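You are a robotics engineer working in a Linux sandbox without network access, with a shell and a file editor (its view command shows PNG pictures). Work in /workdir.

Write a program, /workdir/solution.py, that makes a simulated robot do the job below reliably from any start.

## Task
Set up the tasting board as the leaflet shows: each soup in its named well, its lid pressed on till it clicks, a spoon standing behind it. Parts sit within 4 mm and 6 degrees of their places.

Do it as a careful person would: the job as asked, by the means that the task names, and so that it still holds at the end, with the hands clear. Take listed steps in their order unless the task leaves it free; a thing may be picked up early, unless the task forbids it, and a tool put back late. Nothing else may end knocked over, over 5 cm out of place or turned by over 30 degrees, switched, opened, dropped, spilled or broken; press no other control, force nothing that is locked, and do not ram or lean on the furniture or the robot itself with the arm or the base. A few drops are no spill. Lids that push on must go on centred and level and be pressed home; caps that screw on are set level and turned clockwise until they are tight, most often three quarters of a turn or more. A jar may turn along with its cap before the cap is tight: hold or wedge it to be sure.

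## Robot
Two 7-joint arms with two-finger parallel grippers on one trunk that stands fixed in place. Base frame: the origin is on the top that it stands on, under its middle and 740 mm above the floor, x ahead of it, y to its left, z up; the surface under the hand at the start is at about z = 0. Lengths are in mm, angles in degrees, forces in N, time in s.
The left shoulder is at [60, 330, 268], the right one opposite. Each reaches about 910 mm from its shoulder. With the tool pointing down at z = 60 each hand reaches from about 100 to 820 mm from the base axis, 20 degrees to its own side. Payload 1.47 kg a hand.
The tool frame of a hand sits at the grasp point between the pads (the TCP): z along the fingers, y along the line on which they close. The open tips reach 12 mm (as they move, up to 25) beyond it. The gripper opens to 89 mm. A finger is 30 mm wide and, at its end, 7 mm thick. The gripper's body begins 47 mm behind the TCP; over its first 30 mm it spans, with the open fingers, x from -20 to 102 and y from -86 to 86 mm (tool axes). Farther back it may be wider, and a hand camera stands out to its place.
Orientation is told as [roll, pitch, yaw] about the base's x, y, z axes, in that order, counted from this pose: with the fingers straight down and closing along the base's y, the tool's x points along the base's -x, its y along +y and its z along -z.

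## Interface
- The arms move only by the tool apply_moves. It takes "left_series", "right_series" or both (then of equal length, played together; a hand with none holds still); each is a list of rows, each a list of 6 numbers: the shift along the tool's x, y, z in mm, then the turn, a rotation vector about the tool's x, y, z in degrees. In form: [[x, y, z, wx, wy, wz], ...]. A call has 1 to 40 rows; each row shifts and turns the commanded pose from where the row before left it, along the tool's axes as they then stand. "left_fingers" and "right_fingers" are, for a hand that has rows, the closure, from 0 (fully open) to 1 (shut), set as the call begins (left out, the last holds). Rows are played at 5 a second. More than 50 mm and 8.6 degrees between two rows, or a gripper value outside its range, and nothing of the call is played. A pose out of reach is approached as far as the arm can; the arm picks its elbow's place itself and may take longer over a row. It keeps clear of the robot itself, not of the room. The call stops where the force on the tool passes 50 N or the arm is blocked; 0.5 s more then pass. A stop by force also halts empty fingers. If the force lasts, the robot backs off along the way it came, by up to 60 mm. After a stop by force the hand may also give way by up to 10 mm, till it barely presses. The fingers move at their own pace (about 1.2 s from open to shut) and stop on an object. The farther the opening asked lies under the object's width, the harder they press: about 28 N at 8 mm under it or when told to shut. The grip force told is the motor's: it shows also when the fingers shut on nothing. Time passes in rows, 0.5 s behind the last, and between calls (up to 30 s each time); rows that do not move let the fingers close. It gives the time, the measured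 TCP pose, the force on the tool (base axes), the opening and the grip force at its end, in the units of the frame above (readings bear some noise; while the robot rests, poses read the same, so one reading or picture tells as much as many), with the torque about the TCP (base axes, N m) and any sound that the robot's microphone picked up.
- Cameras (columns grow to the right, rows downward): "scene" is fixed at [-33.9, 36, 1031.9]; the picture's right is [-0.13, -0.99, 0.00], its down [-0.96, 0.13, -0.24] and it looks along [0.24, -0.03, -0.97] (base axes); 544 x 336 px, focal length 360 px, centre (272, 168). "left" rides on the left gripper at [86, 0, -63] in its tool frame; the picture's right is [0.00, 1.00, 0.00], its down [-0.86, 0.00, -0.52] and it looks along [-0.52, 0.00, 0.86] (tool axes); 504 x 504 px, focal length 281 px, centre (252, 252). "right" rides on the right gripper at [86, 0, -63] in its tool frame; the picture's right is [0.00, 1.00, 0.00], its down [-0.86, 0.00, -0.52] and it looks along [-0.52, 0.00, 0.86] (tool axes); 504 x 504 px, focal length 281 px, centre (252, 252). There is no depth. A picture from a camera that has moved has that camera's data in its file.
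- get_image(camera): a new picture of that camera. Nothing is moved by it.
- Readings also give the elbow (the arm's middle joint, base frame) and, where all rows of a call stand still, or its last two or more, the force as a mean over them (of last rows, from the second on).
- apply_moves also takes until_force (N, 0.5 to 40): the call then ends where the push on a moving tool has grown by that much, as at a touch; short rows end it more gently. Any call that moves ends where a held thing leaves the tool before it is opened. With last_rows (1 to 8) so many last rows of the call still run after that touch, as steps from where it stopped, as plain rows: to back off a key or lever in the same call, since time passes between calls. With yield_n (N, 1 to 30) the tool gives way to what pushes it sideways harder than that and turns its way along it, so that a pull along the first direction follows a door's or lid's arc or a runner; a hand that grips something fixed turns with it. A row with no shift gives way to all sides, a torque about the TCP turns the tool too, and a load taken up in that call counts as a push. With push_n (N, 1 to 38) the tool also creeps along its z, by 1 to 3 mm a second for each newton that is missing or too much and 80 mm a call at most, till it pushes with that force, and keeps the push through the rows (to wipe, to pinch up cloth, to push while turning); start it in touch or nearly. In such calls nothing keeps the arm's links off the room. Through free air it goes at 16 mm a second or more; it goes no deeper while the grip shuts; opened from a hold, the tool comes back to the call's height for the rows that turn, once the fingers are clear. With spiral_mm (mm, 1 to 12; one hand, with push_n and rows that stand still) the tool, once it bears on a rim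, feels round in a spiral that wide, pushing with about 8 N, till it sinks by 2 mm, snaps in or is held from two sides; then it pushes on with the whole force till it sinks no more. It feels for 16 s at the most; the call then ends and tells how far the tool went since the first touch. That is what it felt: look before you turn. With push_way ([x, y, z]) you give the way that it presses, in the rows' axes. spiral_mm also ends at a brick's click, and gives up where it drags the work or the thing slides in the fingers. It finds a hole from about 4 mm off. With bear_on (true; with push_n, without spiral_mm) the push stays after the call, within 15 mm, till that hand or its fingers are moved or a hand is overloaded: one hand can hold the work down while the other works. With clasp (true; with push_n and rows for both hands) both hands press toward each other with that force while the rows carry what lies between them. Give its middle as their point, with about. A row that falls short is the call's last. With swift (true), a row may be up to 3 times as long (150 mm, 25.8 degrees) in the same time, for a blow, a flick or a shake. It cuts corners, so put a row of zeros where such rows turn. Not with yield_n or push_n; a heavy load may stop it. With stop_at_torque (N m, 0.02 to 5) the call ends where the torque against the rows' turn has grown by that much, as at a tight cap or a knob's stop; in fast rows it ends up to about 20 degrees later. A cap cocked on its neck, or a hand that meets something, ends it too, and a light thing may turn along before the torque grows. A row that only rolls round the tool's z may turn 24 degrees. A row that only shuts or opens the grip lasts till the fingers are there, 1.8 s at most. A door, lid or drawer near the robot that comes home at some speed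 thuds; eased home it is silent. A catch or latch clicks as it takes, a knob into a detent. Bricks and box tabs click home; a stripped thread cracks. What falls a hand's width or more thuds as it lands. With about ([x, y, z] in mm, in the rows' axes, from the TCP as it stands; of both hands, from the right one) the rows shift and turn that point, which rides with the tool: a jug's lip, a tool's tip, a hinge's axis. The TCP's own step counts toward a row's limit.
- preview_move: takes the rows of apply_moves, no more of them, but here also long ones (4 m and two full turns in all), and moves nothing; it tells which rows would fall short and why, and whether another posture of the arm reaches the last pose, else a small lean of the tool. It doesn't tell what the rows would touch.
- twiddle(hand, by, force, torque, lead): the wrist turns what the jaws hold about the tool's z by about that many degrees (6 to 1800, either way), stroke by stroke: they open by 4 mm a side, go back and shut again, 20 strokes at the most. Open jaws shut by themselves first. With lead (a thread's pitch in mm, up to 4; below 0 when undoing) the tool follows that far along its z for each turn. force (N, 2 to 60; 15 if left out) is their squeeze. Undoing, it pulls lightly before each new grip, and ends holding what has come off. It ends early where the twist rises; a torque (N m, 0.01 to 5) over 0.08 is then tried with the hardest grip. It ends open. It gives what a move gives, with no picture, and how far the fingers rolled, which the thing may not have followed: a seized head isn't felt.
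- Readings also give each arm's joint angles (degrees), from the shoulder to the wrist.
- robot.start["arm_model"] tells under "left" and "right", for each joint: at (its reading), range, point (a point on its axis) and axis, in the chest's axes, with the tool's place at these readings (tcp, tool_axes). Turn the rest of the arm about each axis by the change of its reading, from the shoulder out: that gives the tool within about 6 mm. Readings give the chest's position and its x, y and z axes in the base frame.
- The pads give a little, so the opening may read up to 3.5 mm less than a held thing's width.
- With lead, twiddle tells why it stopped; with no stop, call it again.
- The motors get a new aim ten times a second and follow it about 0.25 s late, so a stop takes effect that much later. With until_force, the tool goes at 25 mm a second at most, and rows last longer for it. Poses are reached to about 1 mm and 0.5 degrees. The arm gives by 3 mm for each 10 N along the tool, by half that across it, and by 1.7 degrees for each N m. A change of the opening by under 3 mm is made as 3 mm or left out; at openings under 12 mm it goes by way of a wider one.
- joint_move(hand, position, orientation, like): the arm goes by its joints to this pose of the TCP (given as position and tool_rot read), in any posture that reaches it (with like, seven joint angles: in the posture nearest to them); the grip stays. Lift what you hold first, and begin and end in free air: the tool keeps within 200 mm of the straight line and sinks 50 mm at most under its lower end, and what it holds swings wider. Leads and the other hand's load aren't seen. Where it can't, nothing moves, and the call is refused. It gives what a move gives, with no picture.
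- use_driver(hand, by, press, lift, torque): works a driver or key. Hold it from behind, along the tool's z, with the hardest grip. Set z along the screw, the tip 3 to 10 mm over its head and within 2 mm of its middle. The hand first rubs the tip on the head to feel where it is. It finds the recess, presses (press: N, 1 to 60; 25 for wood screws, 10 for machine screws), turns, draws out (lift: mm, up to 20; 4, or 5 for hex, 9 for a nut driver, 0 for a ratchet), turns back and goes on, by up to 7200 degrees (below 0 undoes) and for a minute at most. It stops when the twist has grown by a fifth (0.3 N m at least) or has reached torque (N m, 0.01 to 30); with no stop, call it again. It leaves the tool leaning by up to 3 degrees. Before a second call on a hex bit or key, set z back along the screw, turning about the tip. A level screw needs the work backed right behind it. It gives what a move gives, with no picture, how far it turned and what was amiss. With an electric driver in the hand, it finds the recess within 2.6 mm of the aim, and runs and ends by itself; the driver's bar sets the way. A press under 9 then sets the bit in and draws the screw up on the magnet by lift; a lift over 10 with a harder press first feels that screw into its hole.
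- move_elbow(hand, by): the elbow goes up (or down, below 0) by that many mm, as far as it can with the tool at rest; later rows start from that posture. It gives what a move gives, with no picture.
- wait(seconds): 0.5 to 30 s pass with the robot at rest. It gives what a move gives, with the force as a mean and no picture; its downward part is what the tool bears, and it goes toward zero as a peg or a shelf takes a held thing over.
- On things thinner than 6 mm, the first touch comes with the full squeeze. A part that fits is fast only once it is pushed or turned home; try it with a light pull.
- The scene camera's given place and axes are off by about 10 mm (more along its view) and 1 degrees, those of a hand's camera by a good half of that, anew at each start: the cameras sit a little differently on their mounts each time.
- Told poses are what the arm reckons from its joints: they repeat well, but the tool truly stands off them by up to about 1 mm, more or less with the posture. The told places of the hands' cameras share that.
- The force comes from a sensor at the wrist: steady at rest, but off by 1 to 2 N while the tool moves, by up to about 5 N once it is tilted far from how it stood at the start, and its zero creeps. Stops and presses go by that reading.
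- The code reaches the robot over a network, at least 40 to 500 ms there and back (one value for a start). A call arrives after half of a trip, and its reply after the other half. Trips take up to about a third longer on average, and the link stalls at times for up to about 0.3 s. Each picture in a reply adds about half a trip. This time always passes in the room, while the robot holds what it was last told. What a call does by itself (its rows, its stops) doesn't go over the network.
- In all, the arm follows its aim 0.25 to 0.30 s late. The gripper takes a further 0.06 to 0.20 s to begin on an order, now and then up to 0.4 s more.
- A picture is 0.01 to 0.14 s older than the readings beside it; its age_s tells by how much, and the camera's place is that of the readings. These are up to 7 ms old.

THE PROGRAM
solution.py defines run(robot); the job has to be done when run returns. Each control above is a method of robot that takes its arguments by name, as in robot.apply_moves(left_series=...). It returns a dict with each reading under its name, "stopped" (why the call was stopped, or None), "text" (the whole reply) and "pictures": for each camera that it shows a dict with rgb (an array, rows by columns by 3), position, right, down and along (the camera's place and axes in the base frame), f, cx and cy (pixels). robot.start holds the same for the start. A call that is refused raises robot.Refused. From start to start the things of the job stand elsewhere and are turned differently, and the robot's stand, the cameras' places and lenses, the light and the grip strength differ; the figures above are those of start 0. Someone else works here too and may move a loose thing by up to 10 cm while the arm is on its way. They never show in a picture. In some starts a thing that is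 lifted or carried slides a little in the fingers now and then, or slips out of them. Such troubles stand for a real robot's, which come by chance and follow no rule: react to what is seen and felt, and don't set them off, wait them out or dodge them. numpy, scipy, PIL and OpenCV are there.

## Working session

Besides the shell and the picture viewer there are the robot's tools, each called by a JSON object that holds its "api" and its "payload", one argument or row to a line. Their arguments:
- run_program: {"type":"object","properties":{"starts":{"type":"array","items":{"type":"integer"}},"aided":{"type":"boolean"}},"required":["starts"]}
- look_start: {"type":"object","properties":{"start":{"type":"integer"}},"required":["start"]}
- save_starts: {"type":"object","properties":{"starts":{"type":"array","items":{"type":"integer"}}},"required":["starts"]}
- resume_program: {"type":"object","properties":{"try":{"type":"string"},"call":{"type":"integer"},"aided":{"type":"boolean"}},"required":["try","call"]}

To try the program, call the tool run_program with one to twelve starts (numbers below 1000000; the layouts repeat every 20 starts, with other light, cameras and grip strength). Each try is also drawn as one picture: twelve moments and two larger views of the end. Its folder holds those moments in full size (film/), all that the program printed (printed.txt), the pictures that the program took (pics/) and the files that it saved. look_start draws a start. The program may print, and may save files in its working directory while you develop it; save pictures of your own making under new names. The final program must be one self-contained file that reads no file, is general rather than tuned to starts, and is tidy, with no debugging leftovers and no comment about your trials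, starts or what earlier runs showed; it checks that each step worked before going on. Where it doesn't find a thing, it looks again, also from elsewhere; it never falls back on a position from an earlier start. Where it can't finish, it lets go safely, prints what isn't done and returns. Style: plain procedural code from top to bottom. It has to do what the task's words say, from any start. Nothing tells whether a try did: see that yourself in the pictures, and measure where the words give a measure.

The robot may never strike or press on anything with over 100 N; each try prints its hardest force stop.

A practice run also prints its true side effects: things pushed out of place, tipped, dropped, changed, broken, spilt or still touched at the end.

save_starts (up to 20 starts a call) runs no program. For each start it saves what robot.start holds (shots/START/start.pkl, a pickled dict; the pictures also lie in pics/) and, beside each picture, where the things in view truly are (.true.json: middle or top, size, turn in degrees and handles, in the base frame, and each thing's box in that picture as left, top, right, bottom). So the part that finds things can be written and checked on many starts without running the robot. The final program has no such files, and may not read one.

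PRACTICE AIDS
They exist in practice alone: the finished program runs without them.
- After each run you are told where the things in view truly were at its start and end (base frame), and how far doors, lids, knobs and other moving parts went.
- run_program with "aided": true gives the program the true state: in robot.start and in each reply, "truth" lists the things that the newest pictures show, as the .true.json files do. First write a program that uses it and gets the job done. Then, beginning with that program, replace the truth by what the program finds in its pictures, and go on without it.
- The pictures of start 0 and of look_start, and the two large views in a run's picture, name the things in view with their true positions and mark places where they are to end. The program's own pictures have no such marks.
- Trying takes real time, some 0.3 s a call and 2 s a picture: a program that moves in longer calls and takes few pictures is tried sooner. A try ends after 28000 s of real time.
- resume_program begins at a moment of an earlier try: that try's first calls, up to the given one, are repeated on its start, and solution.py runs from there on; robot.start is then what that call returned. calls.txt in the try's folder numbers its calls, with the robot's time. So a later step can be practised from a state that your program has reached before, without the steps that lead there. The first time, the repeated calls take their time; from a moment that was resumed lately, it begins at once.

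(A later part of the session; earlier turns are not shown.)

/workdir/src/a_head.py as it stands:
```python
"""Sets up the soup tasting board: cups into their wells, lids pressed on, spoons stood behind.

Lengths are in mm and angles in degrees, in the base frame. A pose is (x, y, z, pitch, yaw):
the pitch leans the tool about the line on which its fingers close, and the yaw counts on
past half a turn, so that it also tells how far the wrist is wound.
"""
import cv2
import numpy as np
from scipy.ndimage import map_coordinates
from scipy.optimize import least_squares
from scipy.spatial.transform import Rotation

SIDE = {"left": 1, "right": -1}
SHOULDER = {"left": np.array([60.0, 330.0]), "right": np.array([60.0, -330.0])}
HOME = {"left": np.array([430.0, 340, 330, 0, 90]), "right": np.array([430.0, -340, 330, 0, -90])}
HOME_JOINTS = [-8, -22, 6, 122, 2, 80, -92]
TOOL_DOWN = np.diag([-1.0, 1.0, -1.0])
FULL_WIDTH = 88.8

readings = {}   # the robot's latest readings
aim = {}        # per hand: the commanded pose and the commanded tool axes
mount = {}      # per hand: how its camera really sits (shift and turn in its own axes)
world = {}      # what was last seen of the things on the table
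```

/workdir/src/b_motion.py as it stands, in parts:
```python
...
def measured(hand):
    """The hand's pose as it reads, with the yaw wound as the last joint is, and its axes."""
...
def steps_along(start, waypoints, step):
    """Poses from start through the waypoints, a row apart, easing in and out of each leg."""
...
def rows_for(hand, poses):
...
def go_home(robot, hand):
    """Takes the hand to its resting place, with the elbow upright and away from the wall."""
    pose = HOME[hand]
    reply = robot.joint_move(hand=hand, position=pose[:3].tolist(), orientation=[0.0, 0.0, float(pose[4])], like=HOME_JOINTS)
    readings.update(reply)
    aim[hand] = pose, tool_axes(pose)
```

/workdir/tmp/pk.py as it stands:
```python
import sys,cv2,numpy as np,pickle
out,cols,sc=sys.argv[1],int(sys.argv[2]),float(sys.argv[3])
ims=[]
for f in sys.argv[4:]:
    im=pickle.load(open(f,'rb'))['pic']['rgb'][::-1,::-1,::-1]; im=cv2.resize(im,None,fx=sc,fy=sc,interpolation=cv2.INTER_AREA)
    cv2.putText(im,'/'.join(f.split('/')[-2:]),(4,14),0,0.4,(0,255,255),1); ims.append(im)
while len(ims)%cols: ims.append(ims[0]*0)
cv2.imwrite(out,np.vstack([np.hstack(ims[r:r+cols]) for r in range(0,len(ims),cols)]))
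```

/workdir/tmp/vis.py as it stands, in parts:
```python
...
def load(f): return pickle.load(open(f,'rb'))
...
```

View /workdir/start0/pics/000_scene.png

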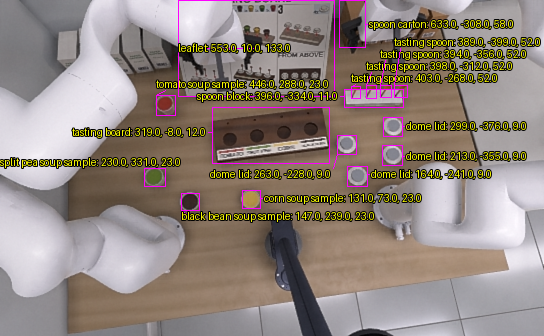

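```bash
cd /workdir && ls runs/009_start20 && cut -c1-210 runs/009_start20/log.txt | head -40 && python3 tmp/pk.py tmp/a.png 4 0.75 runs/009_start20/{lhome,lwide,lback,lside,rhome,rwide,rback,rside,lcal0,lcal1,lcal2,rcal1}.pkl
```

```text
calls.txt
film
film.png
lback.pkl
lcal0.pkl
lcal1.pkl
lcal2.pkl
lhome.pkl
lhov0_tomato.pkl
lhov2_corn.pkl
lhov4_dome.pkl
lhov6_dome.pkl
log.txt
lside.pkl
lwide.pkl
pics
printed.txt
rback.pkl
rcal0.pkl
rcal1.pkl
rcal2.pkl
rhome.pkl
rhov1_split.pkl
rhov3_black.pkl
rhov7_dome.pkl
rhov8_spoon.pkl
rside.pkl
rwide.pkl
solution.py
l home [429.6, 340.4, 330.2] [0.0, -0.1, 90.1] q [-8, -21, 5, 121, 2, 80, -93] el [4.0, 318.0, 560.0] t 2.0 
r home [429.9, -339.4, 330.1] [0.0, 0.0, -90.0] q [-8, -21, 5, 121, 2, 80, -93] el [4.1, -318.0, 560.0] t 5.0 
l  [369.7, 49.6, 309.8] [0.2, 0.0, 0.3] q [21, -13, 19, 116, 4, 76, -141] el [38.8, 320.1, 564.9] t 8.9 
l  [328.7, -7.4, 139.1] [0.3, 0.1, 9.7] q [25, 0, 26, 133, 0, 48, -119] el [93.1, 288.9, 560.8] t 11.5 
l  [299.1, -38.4, 129.9] [0.1, -0.2, 89.9] q [29, 2, 28, 132, -2, 46, -32] el [100.0, 280.0, 559.0] t 15.2 
l  [248.9, -8.4, 151.0] [0.1, 0.1, 169.9] q [28, -11, 32, 141, 8, 49, 44] el [34.1, 311.9, 564.1] t 19.0 
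l  [339.9, 52.0, 300.9] [0.1, 0.0, 150.1] q [24, -17, 18, 122, 6, 75, 10] el [18.1, 331.9, 563.0] t 21.5 
l  [379.8, 191.8, 299.9] [0.1, 0.0, 89.7] q [28, -26, -4, 130, -2, 76, -66] el [-8.0, 369.0, 555.0] t 24.8 
l home [430.4, 340.2, 330.1] [0.1, 0.1, 89.8] q [-8, -21, 5, 121, 2, 80, -94] el [3.9, 318.1, 560.0] t 26.9 
r  [369.7, 50.6, 310.0] [0.0, -0.2, 0.0] q [23, 2, 28, 101, -1, 77, -128] el [103.9, -284.0, 559.0] t 30.5 
r  [329.3, -7.6, 139.7] [0.2, 0.0, -9.9] q [23, -3, 27, 135, 2, 47, -122] el [80.0, -295.0, 563.1] t 33.1 
r  [299.3, 21.8, 130.4] [0.1, -0.1, -90.0] q [24, 0, 32, 135, 0, 46, -34] el [87.1, -286.9, 561.1] t 36.8 
r  [249.4, -8.2, 150.3] [0.0, 0.2, -170.2] q [19, -16, 40, 143, 13, 50, 40] el [10.0, -311.9, 561.0] t 40.6 
r  [340.2, -67.8, 300.4] [-0.1, 0.1, -150.1] q [17, -20, 22, 124, 8, 75, 6] el [0.0, -326.9, 559.9] t 43.9 
r  [380.4, -207.8, 300.7] [-0.1, 0.2, -90.2] q [22, -27, -1, 130, 0, 76, -69] el [-17.9, -361.0, 553.9] t 47.8 
r home [429.7, -341.0, 329.8] [-0.1, 0.1, -89.8] q [-7, -21, 5, 121, 2, 80, -94] el [4.0, -318.0, 559.9] t 49.7 
l tomato soup sample[446. 288.] [445.6, 287.7, 125.0] [0.1, 0.0, 43.9] q [9, -7, -3, 143, -1, 44, -130] el [79.0, 330.0, 565.0] t 55.3 
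l corn soup sample[131.  73.] [131.7, 73.0, 124.7] [0.0, -0.1, 55.5] q [30, -46, 47, 163, 38, 58, -80] el [-119.0, 388.0, 497.9] t 60.4 
l dome lid[ 164. -241.] [152.4, -128.8, 199.8] [0.0, 0.2, 26.3] q [7, 4, 72, 120, -4, 59, -72] el [91.0, 276.1, 558.9] t 63.7 ['left hand out of reach, approached as far as the arm can: row 11 (row 11: the arm 
l dome lid[ 263. -228.] [152.5, -129.2, 208.7] [-0.1, 0.2, 26.4] q [7, 3, 73, 119, -3, 60, -73] el [82.9, 276.9, 560.0] t 65.0 ['left hand out of reach, approached as far as the arm can: row 1 (row 1: the arm w
l home [429.9, 340.7, 330.3] [-0.1, 0.0, 90.0] q [-8, -21, 5, 121, 2, 80, -93] el [3.1, 318.2, 560.1] t 68.7 
r split pea soup sample[230. 331.] [232.3, 317.2, 199.8] [0.1, -0.2, -15.9] q [55, 50, 41, 56, -31, 83, -76] el [177.0, -106.0, 424.0] t 74.4 ['right hand out of reach, approached as far as the arm can: row 24 
r black bean soup sample[147. 239.] [209.9, 293.0, 274.6] [0.1, -0.2, -3.6] q [53, 43, 44, 57, -29, 89, -87] el [166.1, -126.1, 456.9] t 77.0 ['right hand out of reach, approached as far as the arm can: row 7 (
r dome lid[ 299. -376.] [209.5, 293.2, 278.6] [0.1, -0.1, -3.7] q [54, 43, 44, 56, -29, 90, -87] el [165.1, -125.2, 456.2] t 78.3 ['right hand out of reach, approached as far as the arm can: row 1 (row 1: the a
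r spoon block[ 396. -334.] [209.5, 293.2, 278.7] [0.1, -0.1, -3.7] q [54, 43, 44, 56, -29, 90, -87] el [165.1, -125.2, 456.2] t 79.6 ['right hand out of reach, approached as far as the arm can: row 1 (row 1: th
r home [429.9, -340.4, 330.1] [0.0, 0.1, -89.9] q [-8, -21, 5, 121, 2, 80, -94] el [4.1, -318.0, 560.0] t 83.3 
```

View /workdir/tmp/a.png

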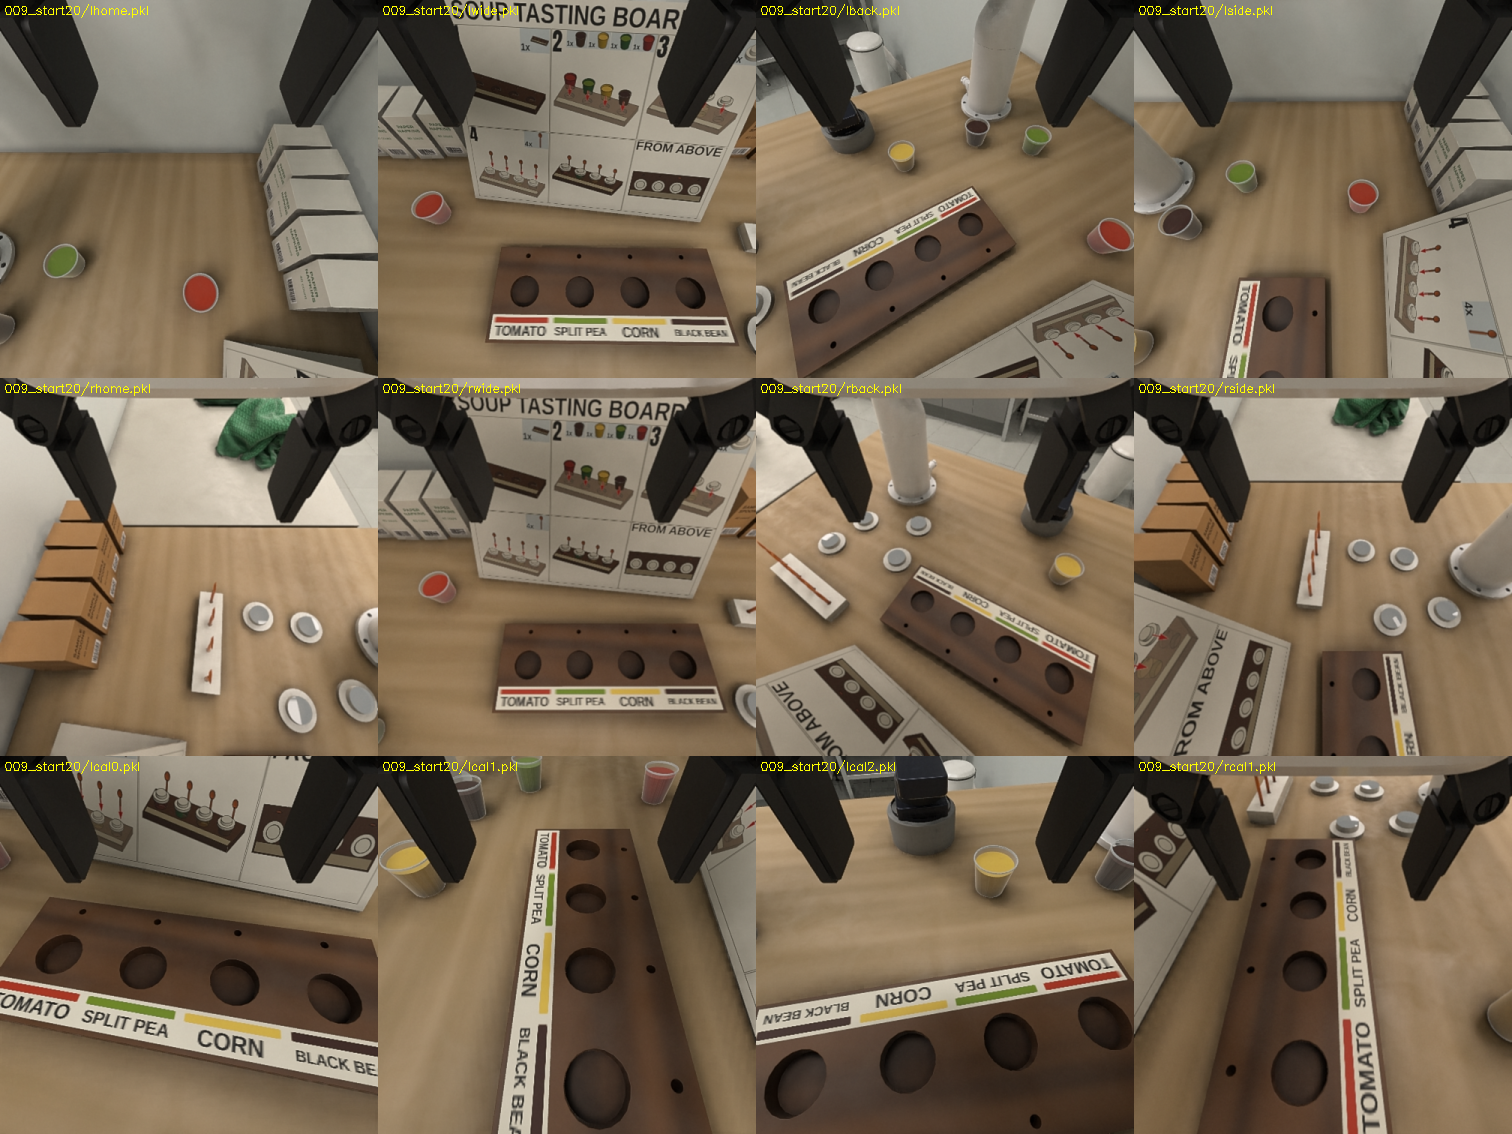

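View /workdir/tmp/lay.png

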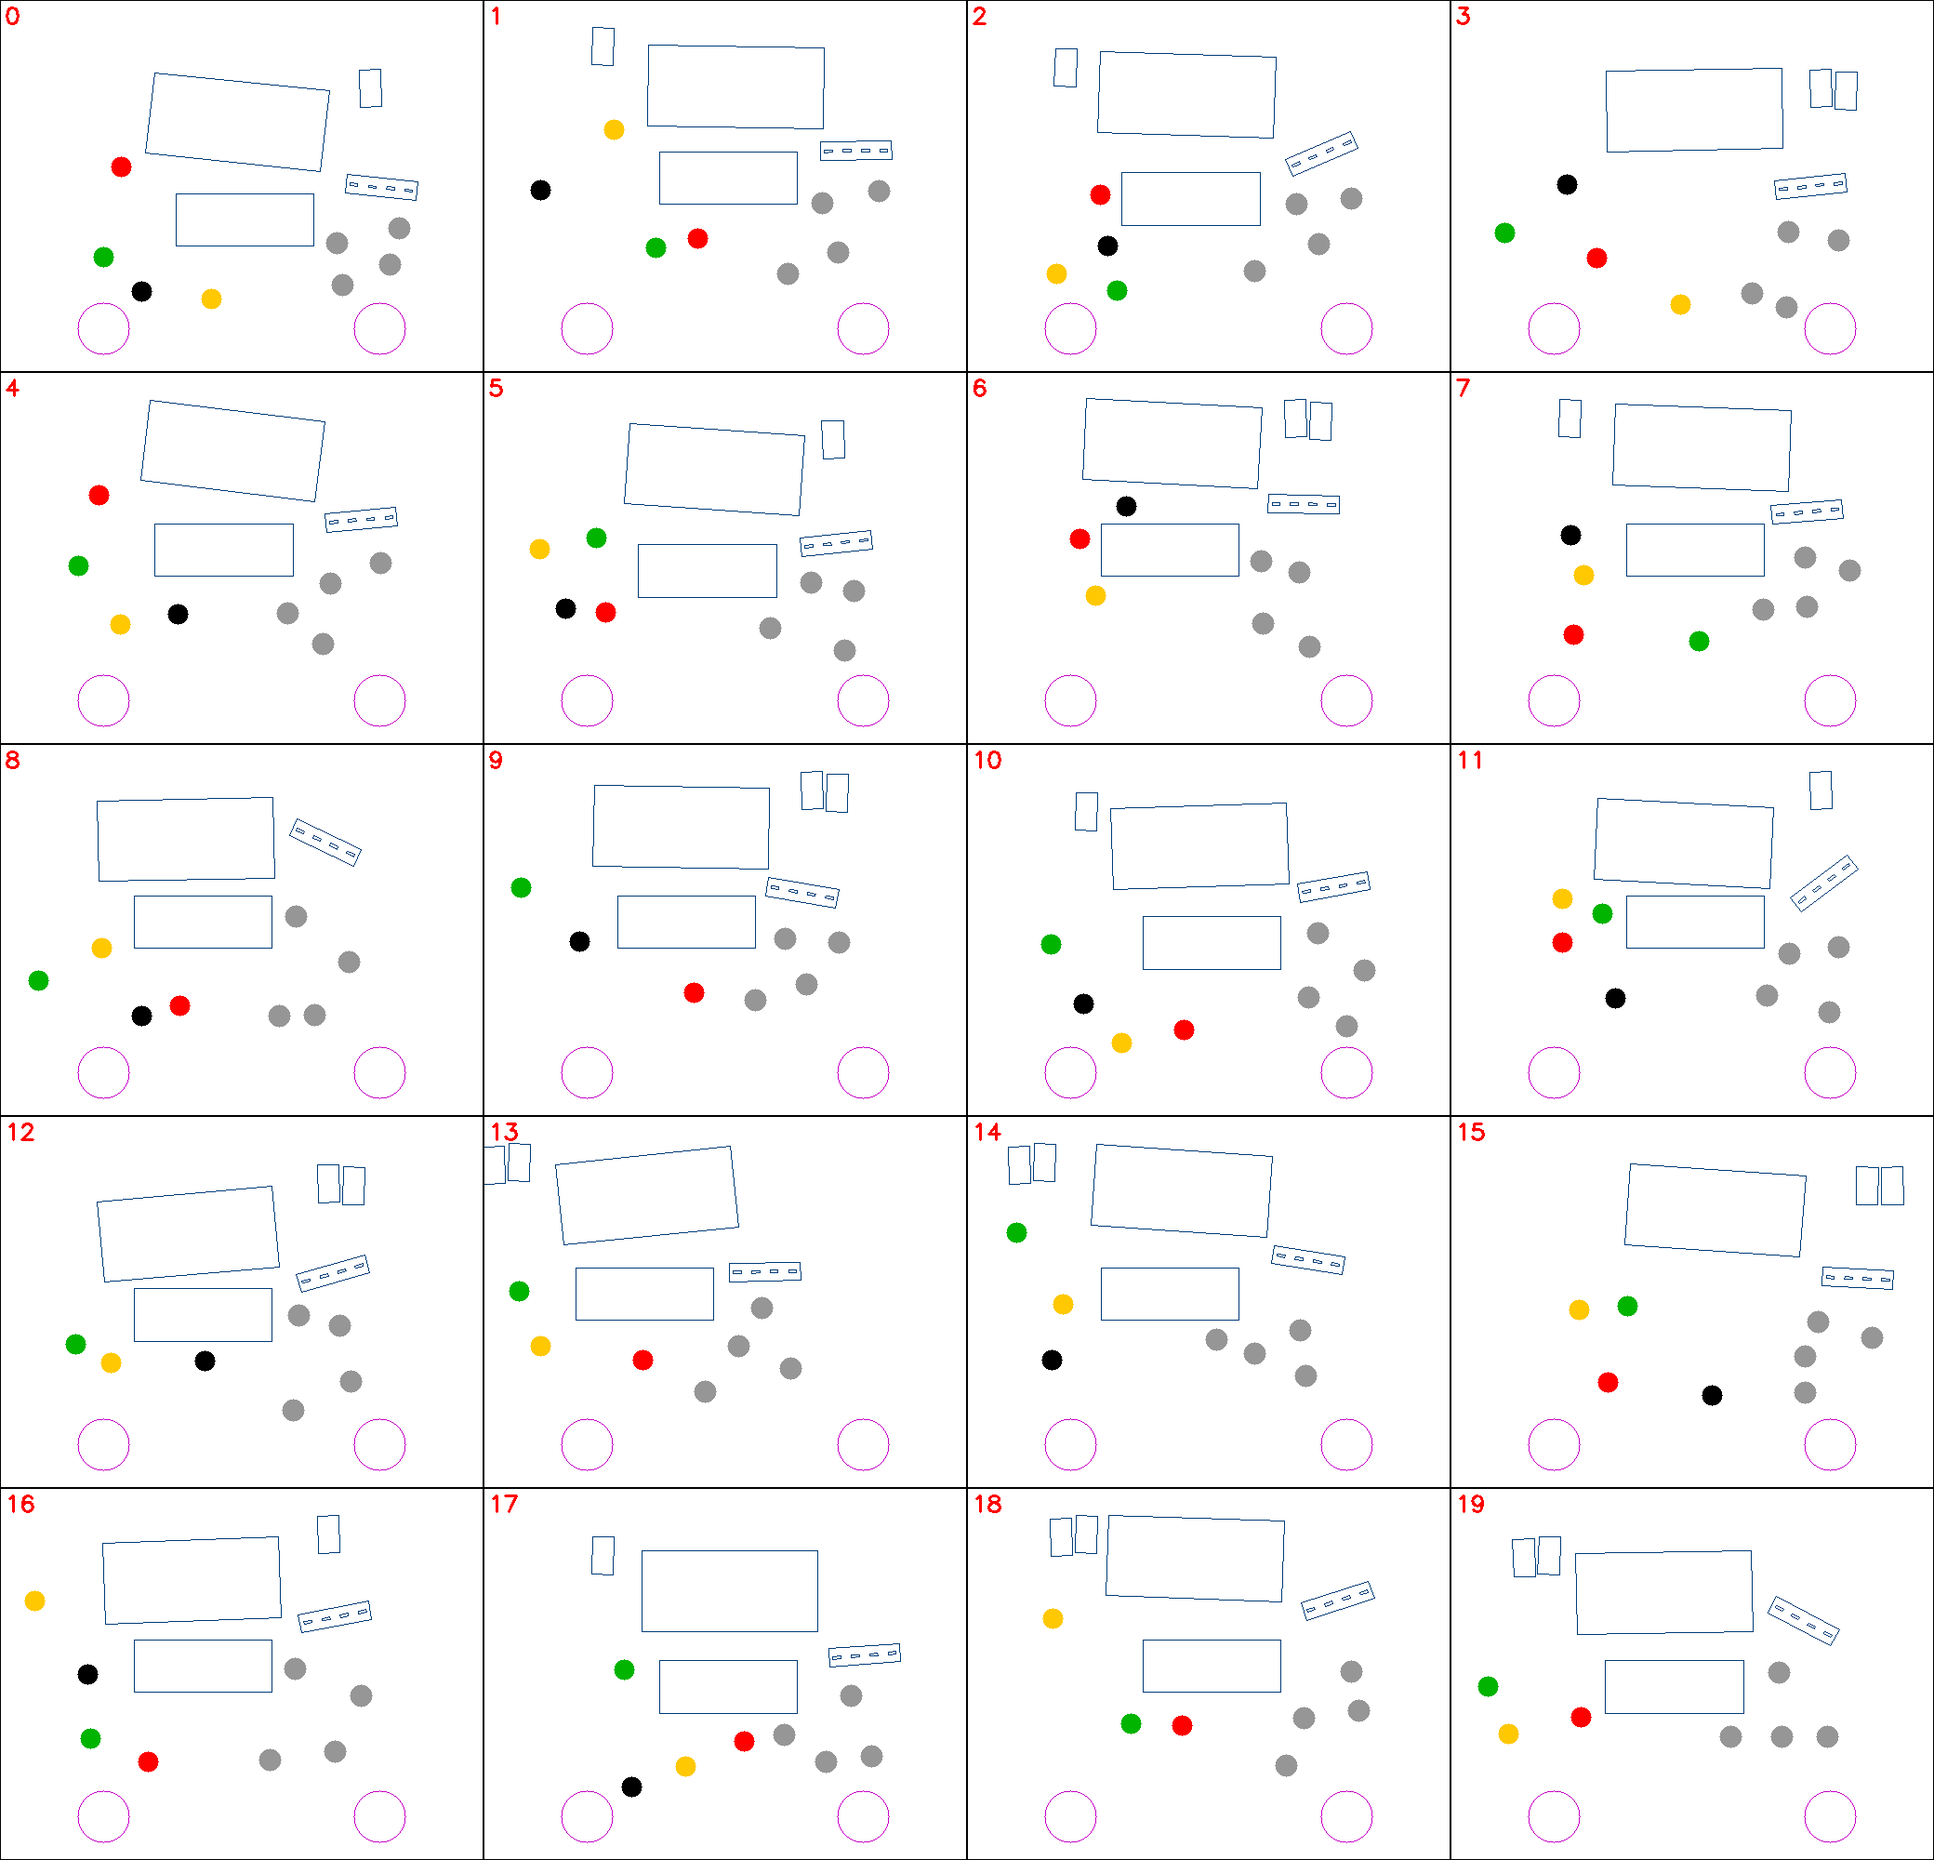

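```bash
cd /workdir && cat tmp/lay.py | head -40; grep -h -o "\['.*" runs/009_start2*/log.txt | cut -c1-420 | sort | uniq | head -12; python3 -c "
import pickle
s=pickle.load(open('shots/1/start.pkl','rb'))
import pprint
pprint.pprint(s['arm_model'],width=200,compact=True)
print(s.keys())
"; head -c 1500 shots/1/pics/*scene.true.json
```

```text
import pickle, numpy as np, cv2, json, glob
rows=[]
tiles=[]
for i in range(20):
    T={}
    for c in ('scene','left','right'):
        for x in json.load(open(f'shots/{i}/pics/000_{c}.true.json'))['things']:
            T[(x['name'],tuple(x['centre']))]=x
    im=np.full((400,520,3),255,np.uint8)
    P=lambda x,y:(int(260-y*0.45),int(380-x*0.45))
    for x in T.values():
        c=x['centre'];a=np.radians(x['yaw']);s=x['size']
        if 'soup' in x['name'] or 'lid' in x['name']:
            col={'tomato':(0,0,255),'split':(0,180,0),'corn':(0,200,255),'black':(0,0,0),'dome':(150,150,150)}[x['name'].split()[0]]
            cv2.circle(im,P(*c[:2]),int(s[0]*.225),col,-1)
        else:
            u=np.array([np.cos(a),np.sin(a)])*s[0]/2;v=np.array([-np.sin(a),np.cos(a)])*s[1]/2
            pts=np.array([P(*(np.array(c[:2])+p*u+q*v)) for p,q in((1,1),(1,-1),(-1,-1),(-1,1))])
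            cv2.polylines(im,[pts],True,(120,60,0),1)
    for y in (330,-330): cv2.circle(im,P(60,y),int(63*.45),(200,0,200),1)
    cv2.putText(im,str(i),(5,25),0,0.8,(0,0,255),2)
    cv2.rectangle(im,(0,0),(519,399),(0,0,0))
    tiles.append(im)
    b=([x for x in T.values() if x['name']=='tasting board']+[{'centre':[0,0,0],'yaw':None}])[0]
    bc=np.array(b['centre'][:2])
    print(i,b['centre'],b['yaw'],'leaf',[( (np.array(x['centre'][:2])-bc).tolist(),x['yaw']) for x in T.values() if x['name']=='leaflet'],'block',[((np.array(x['centre'][:2])-bc).tolist(),x['yaw']) for x in T.values() if x['name']=='spoon block'])
    print('   cups',[x['centre'][:2] for x in T.values() if 'soup' in x['name']],'lids',[x['centre'][:2] for x in T.values() if 'lid' in x['name']])
cv2.imwrite('tmp/lay.png',np.vstack([np.hstack(tiles[r*4:r*4+4]) for r in range(5)]))
ims=[]
for i in range(12):
    s=pickle.load(open(f'shots/{i}/start.pkl','rb'))
    ims.append(s['pictures']['left']['rgb'][::-1,::-1,::-1])
cv2.imwrite('tmp/hl.png',np.vstack([np.hstack(ims[r*4:r*4+4]) for r in range(3)]))
['head pan, tilt: [7.2, 59.9]']
['left hand out of reach, approached as far as the arm can: row 1 (row 1: the arm would meet the other arm; short by 4.0 mm and 0.0 degrees)']
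['left hand out of reach, approached as far as the arm can: row 11 (row 11: the arm would meet the other arm; short by 27.0 mm and 4.0 degrees)']
['left hand out of reach, approached as far as the arm can: row 14 (row 14: the arm would meet the other arm; short by 11.0 mm and 1.0 degrees)', 'head pan, tilt: [7.2, 59.9]']
['left hand out of reach, approached as far as the arm can: row 18 (row 18: the arm would meet the other arm; short by 15.0 mm and 2.0 degrees)']
['left hand out of reach, approached as far as the arm can: row 18 (row 18: the arm would meet the other arm; short by 19.0 mm and 1.0 degrees)']
['left hand out of reach, approached as far as the arm can: row 6 (row 6: the arm would meet the other arm; short by 19.0 mm and 6.0 degrees)']
['left hand out of reach, approached as far as the arm can: row 8 (row 8: the arm would meet the other arm; short by 14.0 mm and 6.0 degrees)']
['right hand out of reach, approached as far as the arm can: row 1 (row 1: the arm would meet the other arm; short by 13.0 mm and 0.0 degrees)']
['right hand out of reach, approached as far as the arm can: row 1 (row 1: the arm would meet the other arm; short by 7.0 mm and 0.0 degrees)']
['right hand out of reach, approached as far as the arm can: row 20 (row 20: the arm would meet the other arm; short by 24.0 mm and 3.0 degrees)']
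['right hand out of reach, approached as far as the arm can: row 20 (row 20: the arm would meet the other arm; short by 8.0 mm and 1.0 degrees)']
{'left': {'at': [38.82, -18.56, -15.18, 121.94, -4.92, 76.01, -154.39],
          'axis': [[0.0, 0.0, -1.0], [0.6269, 0.7791, 0.0], [0.248, -0.1995, -0.948], [0.4116, 0.9076, -0.0833], [-0.8754, 0.4191, 0.2408], [0.4318, 0.902, -0.0001], [-0.0008, 0.0005, 1.0]],
          'point': [[60.0, 330.0, 0.0], [60.0, 330.0, 0.0], [-12.7, 388.5, 277.8], [33.4, 369.1, 293.9], [352.9, 223.5, 286.4], [352.9, 223.5, 286.4], [421.5, 190.6, 189.5]],
          'range': [[-175.0, 175.0], [-116.0, 118.0], [-175.0, 175.0], [-3.0, 181.0], [-175.0, 175.0], [-95.0, 178.0], [-175.0, 175.0]],
          'slides': [False, False, False, False, False, False, False],
          'tcp': [421.6, 190.5, 39.7],
          'tool_axes': [[-1.0, -0.0005, -0.0008], [-0.0005, 1.0, -0.0005], [0.0008, -0.0005, -1.0]]},
 'right': {'at': [83.31, -28.35, -49.62, 120.56, -21.69, 79.37, -138.48],
           'axis': [[0.0, 0.0, 1.0], [-0.9932, 0.1164, 0.0], [-0.0553, -0.4716, 0.8801], [-0.5654, 0.7413, 0.3617], [0.7367, 0.651, -0.1826], [-0.6624, 0.7491, -0.0018], [0.0026, -0.0001, -1.0]],
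           'point': [[60.0, -330.0, 0.0], [60.0, -330.0, 0.0], [43.8, -468.2, 257.9], [87.0, -443.1, 274.1], [368.1, -232.8, 282.4], [368.1, -232.8, 282.4], [425.3, -182.4, 185.5]],
           'range': [[-175.0, 175.0], [-116.0, 118.0], [-175.0, 175.0], [-3.0, 181.0], [-175.0, 175.0], [-95.0, 178.0], [-175.0, 175.0]],
           'slides': [False, False, False, False, False, False, False],
           'tcp': [425.7, -182.5, 35.7],
           'tool_axes': [[-1.0, 0.0005, -0.0026], [0.0005, 1.0, -0.0001], [0.0026, -0.0001, -1.0]]}}
dict_keys(['stopped', 'text', 't', 'left_position', 'left_tool_rot', 'left_ft_force', 'left_wrist_torque', 'left_gripper_width', 'left_gripper_force', 'left_joint angles', 'left_elbow', 'right_position', 'right_tool_rot', 'right_ft_force', 'right_wrist_torque', 'right_gripper_width', 'right_gripper_force', 'right_joint angles', 'right_elbow', 'chest position', 'chest axes', 'pictures', 'arm_model'])
{"time_s": 0.0, "things": [{"name": "tomato soup sample", "centre": [275.0, 66.0, 23.0], "size": [51.0, 51.0, 45.0], "yaw": -79.0, "tilt": 0, "foot_top_z": [0.0, 45.0], "box": [270, 139, 288, 157]}, {"name": "split pea soup sample", "centre": [253.0, 165.0, 23.0], "size": [51.0, 51.0, 45.0], "yaw": 76.0, "tilt": 0, "foot_top_z": [0.0, 45.0], "box": [233, 139, 251, 157]}, {"name": "corn soup sample", "centre": [534.0, 266.0, 23.0], "size": [51.0, 51.0, 45.0], "yaw": -172.0, "tilt": 0, "foot_top_z": [0.0, 45.0], "box": [227, 46, 238, 58]}, {"name": "black bean soup sample", "centre": [389.0, 441.0, 23.0], "size": [51.0, 51.0, 45.0], "yaw": 91.0, "tilt": 0, "foot_top_z": [0.0, 45.0], "box": [149, 72, 168, 92]}, {"name": "tasting spoon", "centre": [483.0, -247.0, 52.0], "size": [19.0, 6.0, 91.0], "yaw": -89.0, "tilt": 0, "foot_top_z": [6.0, 97.0], "box": [401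, 93, 414, 103]}, {"name": "tasting spoon", "centre": [484.0, -291.0, 52.0], "size": [19.0, 6.0, 91.0], "yaw": -89.0, "tilt": 0, "foot_top_z": [6.0, 97.0]}, {"name": "tasting spoon", "centre": [485.0, -335.0, 52.0], "size": [19.0, 6.0, 91.0], "yaw": -89.0, "tilt": 0, "foot_top_z": [6.0, 97.0], "box": [432, 99, 447, 109]}, {"name": "tasting spoon", "centre": [485.0, -379.0, 52.0], "size": [19.0, 6.0, 91.0], "yaw": -89.0, "tilt": 0, "foot_top_z": [6.0, 97.0], "box": [448, 102, 463, 112]}, {"name": "dome lid", "centre": [191.0, -149.0, 9.0], "size": [57.0, 57.0, 18.0], "yaw": 54.0, "tilt": 0, "foot_top_z": [0.0, 18.0], "box": [3
```

```bash
cd /workdir && wc runs/007_start1/printed.txt runs/002_start1/printed.txt; cut -c1-330 runs/007_start1/printed.txt | head -50; grep -h -o "\['.*" runs/009_start2*/log.txt | sed 's/[0-9.]\+/N/g' | sort | uniq -c | sort -rn | head
```

```text
  21  415 3641 runs/007_start1/printed.txt
  21  415 3641 total
right wait -> [418.1, 112.0, 86.0] [0.2, 0.0, -90.0] F [0.0, -0.5, 0.3] w 36.8 21.3 q [70, 30, -21, 103, 14, 49, -48] t 60.6 []
right 10 -> [418.6, 112.3, 83.5] [0.2, 0.1, -90.1] F [-2.1, -3.6, 9.2] w 36.8 21.6 q [69, 30, -21, 103, 14, 49, -48] t 62.8 []
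   TRUE dome lid [418.0, 114.0, 58.0] -65.0 1 [49.0, 68.0] [57.0, 57.0, 18.0]
right 15 -> [418.8, 112.3, 83.4] [0.1, 0.1, -90.1] F [-4.3, -6.1, 14.7] w 36.8 21.7 q [69, 30, -21, 103, 14, 49, -48] t 64.9 []
   TRUE dome lid [419.0, 114.0, 58.0] -65.0 1 [48.0, 68.0] [57.0, 57.0, 18.0]
right 20 -> [419.0, 112.4, 83.2] [0.0, 0.0, -90.1] F [-6.0, -9.6, 20.8] w 36.8 21.7 q [69, 30, -21, 103, 14, 49, -48] t 67.1 []
   TRUE dome lid [419.0, 114.0, 58.0] -65.0 1 [48.0, 68.0] [57.0, 57.0, 18.0]
right 25 -> [419.0, 111.7, 82.3] [-0.1, 0.0, -90.1] F [-7.8, -11.7, 24.3] w 36.8 21.4 q [69, 30, -21, 103, 14, 49, -48] t 69.1 ['heard: snap']
   TRUE dome lid [419.0, 113.0, 57.0] -65.0 1 [47.0, 67.0] [57.0, 57.0, 18.0]
right 30 -> [419.2, 111.8, 82.2] [-0.2, 0.0, -90.1] F [-9.7, -14.1, 29.8] w 36.8 21.4 q [69, 30, -21, 103, 14, 49, -48] t 71.2 []
   TRUE dome lid [419.0, 114.0, 57.0] -65.0 1 [47.0, 67.0] [57.0, 57.0, 18.0]
right 34 -> [419.3, 111.8, 81.8] [-0.2, -0.1, -90.1] F [-11.2, -15.7, 33.3] w 36.8 22.2 q [69, 31, -21, 103, 14, 50, -48] t 73.3 []
   TRUE dome lid [419.0, 113.0, 57.0] -65.0 1 [47.0, 67.0] [57.0, 57.0, 18.0]
right 38 -> [419.5, 111.9, 81.4] [-0.3, -0.1, -90.1] F [-12.3, -17.2, 36.9] w 36.8 22.0 q [69, 31, -20, 102, 14, 50, -48] t 75.4 []
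   TRUE dome lid [419.0, 113.0, 57.0] -65.0 1 [47.0, 66.0] [57.0, 57.0, 18.0]
right wait -> [419.5, 111.9, 81.4] [-0.3, -0.1, -90.1] F [-12.4, -17.2, 37.0] w 36.8 22.3 q [69, 31, -20, 102, 14, 50, -48] t 76.8 []
right  -> [418.7, 110.8, 80.8] [0.2, 0.0, -90.1] F [-0.1, 0.0, 0.1] w 59.6 0.1 q [69, 30, -20, 103, 13, 49, -48] t 81.1 []
right  -> [418.3, 110.9, 120.2] [0.2, 0.0, -90.1] F [-0.2, 0.1, 0.0] w 59.6 0.1 q [69, 27, -21, 102, 11, 54, -46] t 82.6 []
   TRUE dome lid [418.0, 113.0, 57.0] -65.0 0 [48.0, 66.0] [57.0, 57.0, 18.0]
   TRUE tomato soup sample [418.0, 113.0, 32.0] -79.0 0 [9.0, 54.0] [51.0, 51.0, 45.0]
..........................................................................................................................................................................................................................................................................................................................................
     26 ['head pan, tilt: [N, N]']
      8 ['right hand out of reach, approached as far as the arm can: row N (row N: the arm would meet the other arm; short by N mm and N degrees)']
      6 ['left hand out of reach, approached as far as the arm can: row N (row N: the arm would meet the other arm; short by N mm and N degrees)']
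      1 ['left hand out of reach, approached as far as the arm can: row N (row N: the arm would meet the other arm; short by N mm and N degrees)', 'head pan, tilt: [N, N]']wc: runs/002_start1/printed.txt: No such file or directory
```

```bash
cd /workdir && cat > src/dev2.py <<'EOF'
LOG=open('log.txt','w')
def show(h,tag=''):
    r=readings
    print(h[0],tag,file=LOG,flush=True,*(r[h+'_position'],r[h+'_tool_rot'],'q',[round(a) for a in r[h+'_joint angles']],'el',r[h+'_elbow'],'t',r['t'],[l for l in r['text'].split('\n') if not l.startswith(('left_','right_','chest','t:','left joints','right joints','stops so','head'))] or ''))
def run(robot):
    readings.update(robot.start)
    for h in SIDE: aim[h]=measured(h)
    for h in SIDE: go_home(robot,h)
    h='right'
    for az in (0,45):
      for r in (110,135,160,190):
        c=SHOULDER[h]+r*np.array([np.cos(np.radians(az)),np.sin(np.radians(az))])
        for dy in (-180,-140,-100):
            out=[]
            for pitch in (0,-8,-16,-24):
                P=steps_along(aim[h][0],[[*(c+[100,0]),200,pitch,az+dy],[*c,120,pitch,az+dy],[*c,34,pitch,az+dy]],150)
                t=robot.preview_move(right_series=rows_for(h,P))['text']
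                out.append((pitch,len(P),t[:330]))
            print(az,r,dy,file=LOG)
            for o in out: print('    ',*o,file=LOG)
EOF
cat src/a_head.py src/b_motion.py src/dev2.py > solution.py
```

```text
(no output)
```

{"api": "run_program", "payload": {
  "starts": [1]
}}

```text
start 1: the program ran to its end; ended at 42 s after 98 calls; force stops 0; side effects: none; picture: runs/010_start1/film.png
truly, at the start (base frame, mm): tomato soup sample middle [275.0, 66.0, 23.0], turned -79.0 degrees; split pea soup sample middle [253.0, 165.0, 23.0], turned 76.0 degrees; corn soup sample middle [534.0, 266.0, 23.0], turned -172.0 degrees; black bean soup sample middle [389.0, 441.0, 23.0], turned 91.0 degrees; tasting spoon middle [483.0, -247.0, 52.0], turned -89.0 degrees; tasting spoon middle [484.0, -291.0, 52.0], turned -89.0 degrees; tasting spoon middle [485.0, -335.0, 52.0], turned -89.0 degrees; tasting spoon middle [485.0, -379.0, 52.0], turned -89.0 degrees; dome lid middle [191.0, -149.0, 9.0], turned 54.0 degrees; dome lid middle [242.0, -271.0, 9.0], turned 144.0 degrees; dome lid middle [359.0, -233.0, 9.0], turned -65.0 degrees; dome lid middle [387.0, -367.0, 9.0], turned 106.0 degrees; spoon block middle [484.0, -313.0, 11.0], turned -89.0 degrees; leaflet middle [637.0, -26.0, 133.0], turned -91.0 degrees; tasting board middle [419.0, -8.0, 12.0], turned -90.0 degrees; napkin carton middle [733.0, 292.0, 58.0], turned -92.0 degrees
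truly, at the end (base frame, mm): tomato soup sample middle [275.0, 66.0, 23.0], turned -79.0 degrees; split pea soup sample middle [253.0, 165.0, 23.0], turned 76.0 degrees; corn soup sample middle [534.0, 266.0, 23.0], turned -172.0 degrees; black bean soup sample middle [389.0, 441.0, 23.0], turned 91.0 degrees; tasting spoon middle [483.0, -247.0, 52.0], turned -89.0 degrees; tasting spoon middle [484.0, -291.0, 52.0], turned -89.0 degrees; tasting spoon middle [485.0, -335.0, 52.0], turned -89.0 degrees; tasting spoon middle [485.0, -379.0, 52.0], turned -89.0 degrees; dome lid middle [191.0, -149.0, 9.0], turned 54.0 degrees; dome lid middle [242.0, -271.0, 9.0], turned 144.0 degrees; dome lid middle [359.0, -233.0, 9.0], turned -65.0 degrees; dome lid middle [387.0, -367.0, 9.0], turned 106.0 degrees; spoon block middle [484.0, -313.0, 11.0], turned -89.0 degrees; napkin carton middle [727.0, 352.0, 58.0], turned -88.0 degrees; spoon carton middle [727.0, -368.0, 58.0], turned -91.0 degrees; spoon carton middle [733.0, -308.0, 58.0], turned -88.0 degrees
```

```bash
cd /workdir && head -30 runs/010_start1/log.txt | cut -c1-360; echo; awk '/^[0-9]/{printf "\n%s: ",$0} /^ /{ s="ok"; if ($0 ~ /fall short/) {s="X"; if ($0 ~ /posture/) s="P"}; printf "%s:%s ",$1,s}' runs/010_start1/log.txt
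```

```text
0 110 -180
     0 16 right hand would fall short: row 15, 16 (row 15: the arm would meet the robot's body; short by 28.0 mm and 0.0 degrees; no clear posture reaches the last pose from here; it does with the tool turned by [0.0, 15.0, 0.0] degrees about the base axes)
     -8 17 right hand would fall short: row 17 (row 17: the arm would meet the robot's body; short by 88.0 mm and 0.0 degrees; no clear posture reaches the last pose from here; it does with the tool turned by [-11.0, 11.0, 1.0] degrees about the base axes)
     -16 17 every row is in reach
     -24 17 every row is in reach
0 110 -140
     0 11 right hand would fall short: row 10, 11 (row 10: the arm would meet the robot's body; short by 28.0 mm and 0.0 degrees; no clear posture reaches the last pose from here)
     -8 11 right hand would fall short: row 10, 11 (row 10: the arm would meet the robot's body; short by 9.0 mm and 0.0 degrees; no clear posture reaches the last pose from here)
     -16 11 right hand would fall short: row 11 (row 11: the arm would meet the robot's body; short by 71.0 mm and 0.0 degrees; no clear posture reaches the last pose from here)
     -24 12 right hand would fall short: row 11, 12 (row 11: the arm would meet the robot's body; short by 4.0 mm and 0.0 degrees; no clear posture reaches the last pose from here)
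0 110 -100
     0 4 right hand would fall short: row 3, 4 (row 3: the arm would meet the robot's body; short by 51.0 mm and 0.0 degrees; no clear posture reaches the last pose from here)
     -8 6 right hand would fall short: row 5, 6 (row 5: the arm would meet the robot's body; short by 47.0 mm and 0.0 degrees; no clear posture reaches the last pose from here)
     -16 7 right hand would fall short: row 6, 7 (row 6: the arm would meet the robot's body; short by 43.0 mm and 0.0 degrees; no clear posture reaches the last pose from here)
     -24 8 right hand would fall short: row 7, 8 (row 7: the arm would meet the robot's body; short by 36.0 mm and 0.0 degrees; no clear posture reaches the last pose from here)
0 135 -180
     0 16 right hand would fall short: row 16 (row 16: joint 2, 4 at its end (1 is at the shoulder); short by 72.0 mm and 0.0 degrees; another posture of the arm reaches the last pose)
     -8 17 right hand would fall short: row 17 (row 17: joint 4 at its end (1 is at the shoulder); short by 9.0 mm and 0.0 degrees; another posture of the arm reaches the last pose)
     -16 17 every row is in reach
     -24 17 every row is in reach
0 135 -140
     0 11 right hand would fall short: row 11 (row 11: joint 2, 4 at its end (1 is at the shoulder); short by 72.0 mm and 0.0 degrees; another posture of the arm reaches the last pose)
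     -8 11 right hand would fall short: row 11 (row 11: joint 2, 4 at its end (1 is at the shoulder); short by 17.0 mm and 0.0 degrees; another posture of the arm reaches the last pose)
     -16 11 every row is in reach
     -24 12 every row is in reach
0 135 -100
     0 4 right hand would fall short: row 3, 4 (row 3: the arm would meet the robot's body; short by 25.0 mm and 0.0 degrees; no clear posture reaches the last pose from here)
     -8 6 right hand would fall short: row 5, 6 (row 5: the arm would meet the robot's body; short by 20.0 mm and 0.0 degrees; no clear posture reaches the last pose from here)
     -16 7 right hand would fall short: row 6, 7 (row 6: the arm would meet the robot's body; short by 15.0 mm and 0.0 degrees; no clear posture reaches the last pose from here)
     -24 8 right hand would fall short: row 7, 8 (row 7: the arm would meet the robot's body; short by 5.0 mm and 0.0 degrees; no clear posture reaches the last pose from here; it does with the tool turned by [5.0, 27.0, -12.0] degrees about the base axes)


0 110 -180: 0:P -8:P -16:ok -24:ok 
0 110 -140: 0:P -8:P -16:P -24:P 
0 110 -100: 0:P -8:P -16:P -24:P 
0 135 -180: 0:P -8:P -16:ok -24:ok 
0 135 -140: 0:P -8:P -16:ok -24:ok 
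0 135 -100: 0:P -8:P -16:P -24:P 
0 160 -180: 0:P -8:ok -16:ok -24:ok 
0 160 -140: 0:P -8:ok -16:ok -24:ok 
0 160 -100: 0:P -8:P -16:ok -24:ok 
0 190 -180: 0:ok -8:ok -16:ok -24:ok 
0 190 -140: 0:ok -8:ok -16:ok -24:ok 
0 190 -100: 0:ok -8:ok -16:ok -24:ok 
45 110 -180: 0:P -8:P -16:ok -24:ok 
45 110 -140: 0:P -8:P -16:P -24:P 
45 110 -100: 0:P -8:P -16:P -24:P 
45 135 -180: 0:P -8:P -16:ok -24:ok 
45 135 -140: 0:P -8:P -16:ok -24:ok 
45 135 -100: 0:P -8:P -16:P -24:P 
45 160 -180: 0:P -8:ok -16:ok -24:ok 
45 160 -140: 0:P -8:ok -16:ok -24:ok 
45 160 -100: 0:P -8:ok -16:ok -24:ok 
45 190 -180: 0:ok -8:ok -16:ok -24:ok 
45 190 -140: 0:ok -8:ok -16:ok -24:ok 
45 190 -100: 0:ok -8:ok -16:ok -24:ok 
```

```bash
cd /workdir && python3 tmp/pk.py tmp/a.png 6 0.6 runs/009_start2{1,2,3,4,6,8}/lback.pkl runs/009_start2{1,2,3,4,6,8}/lside.pkl runs/009_start2{1,2,3,4,6,8}/rside.pkl runs/009_start2{1,2,3,4,6,8}/rback.pkl
```

```text
(no output)
```

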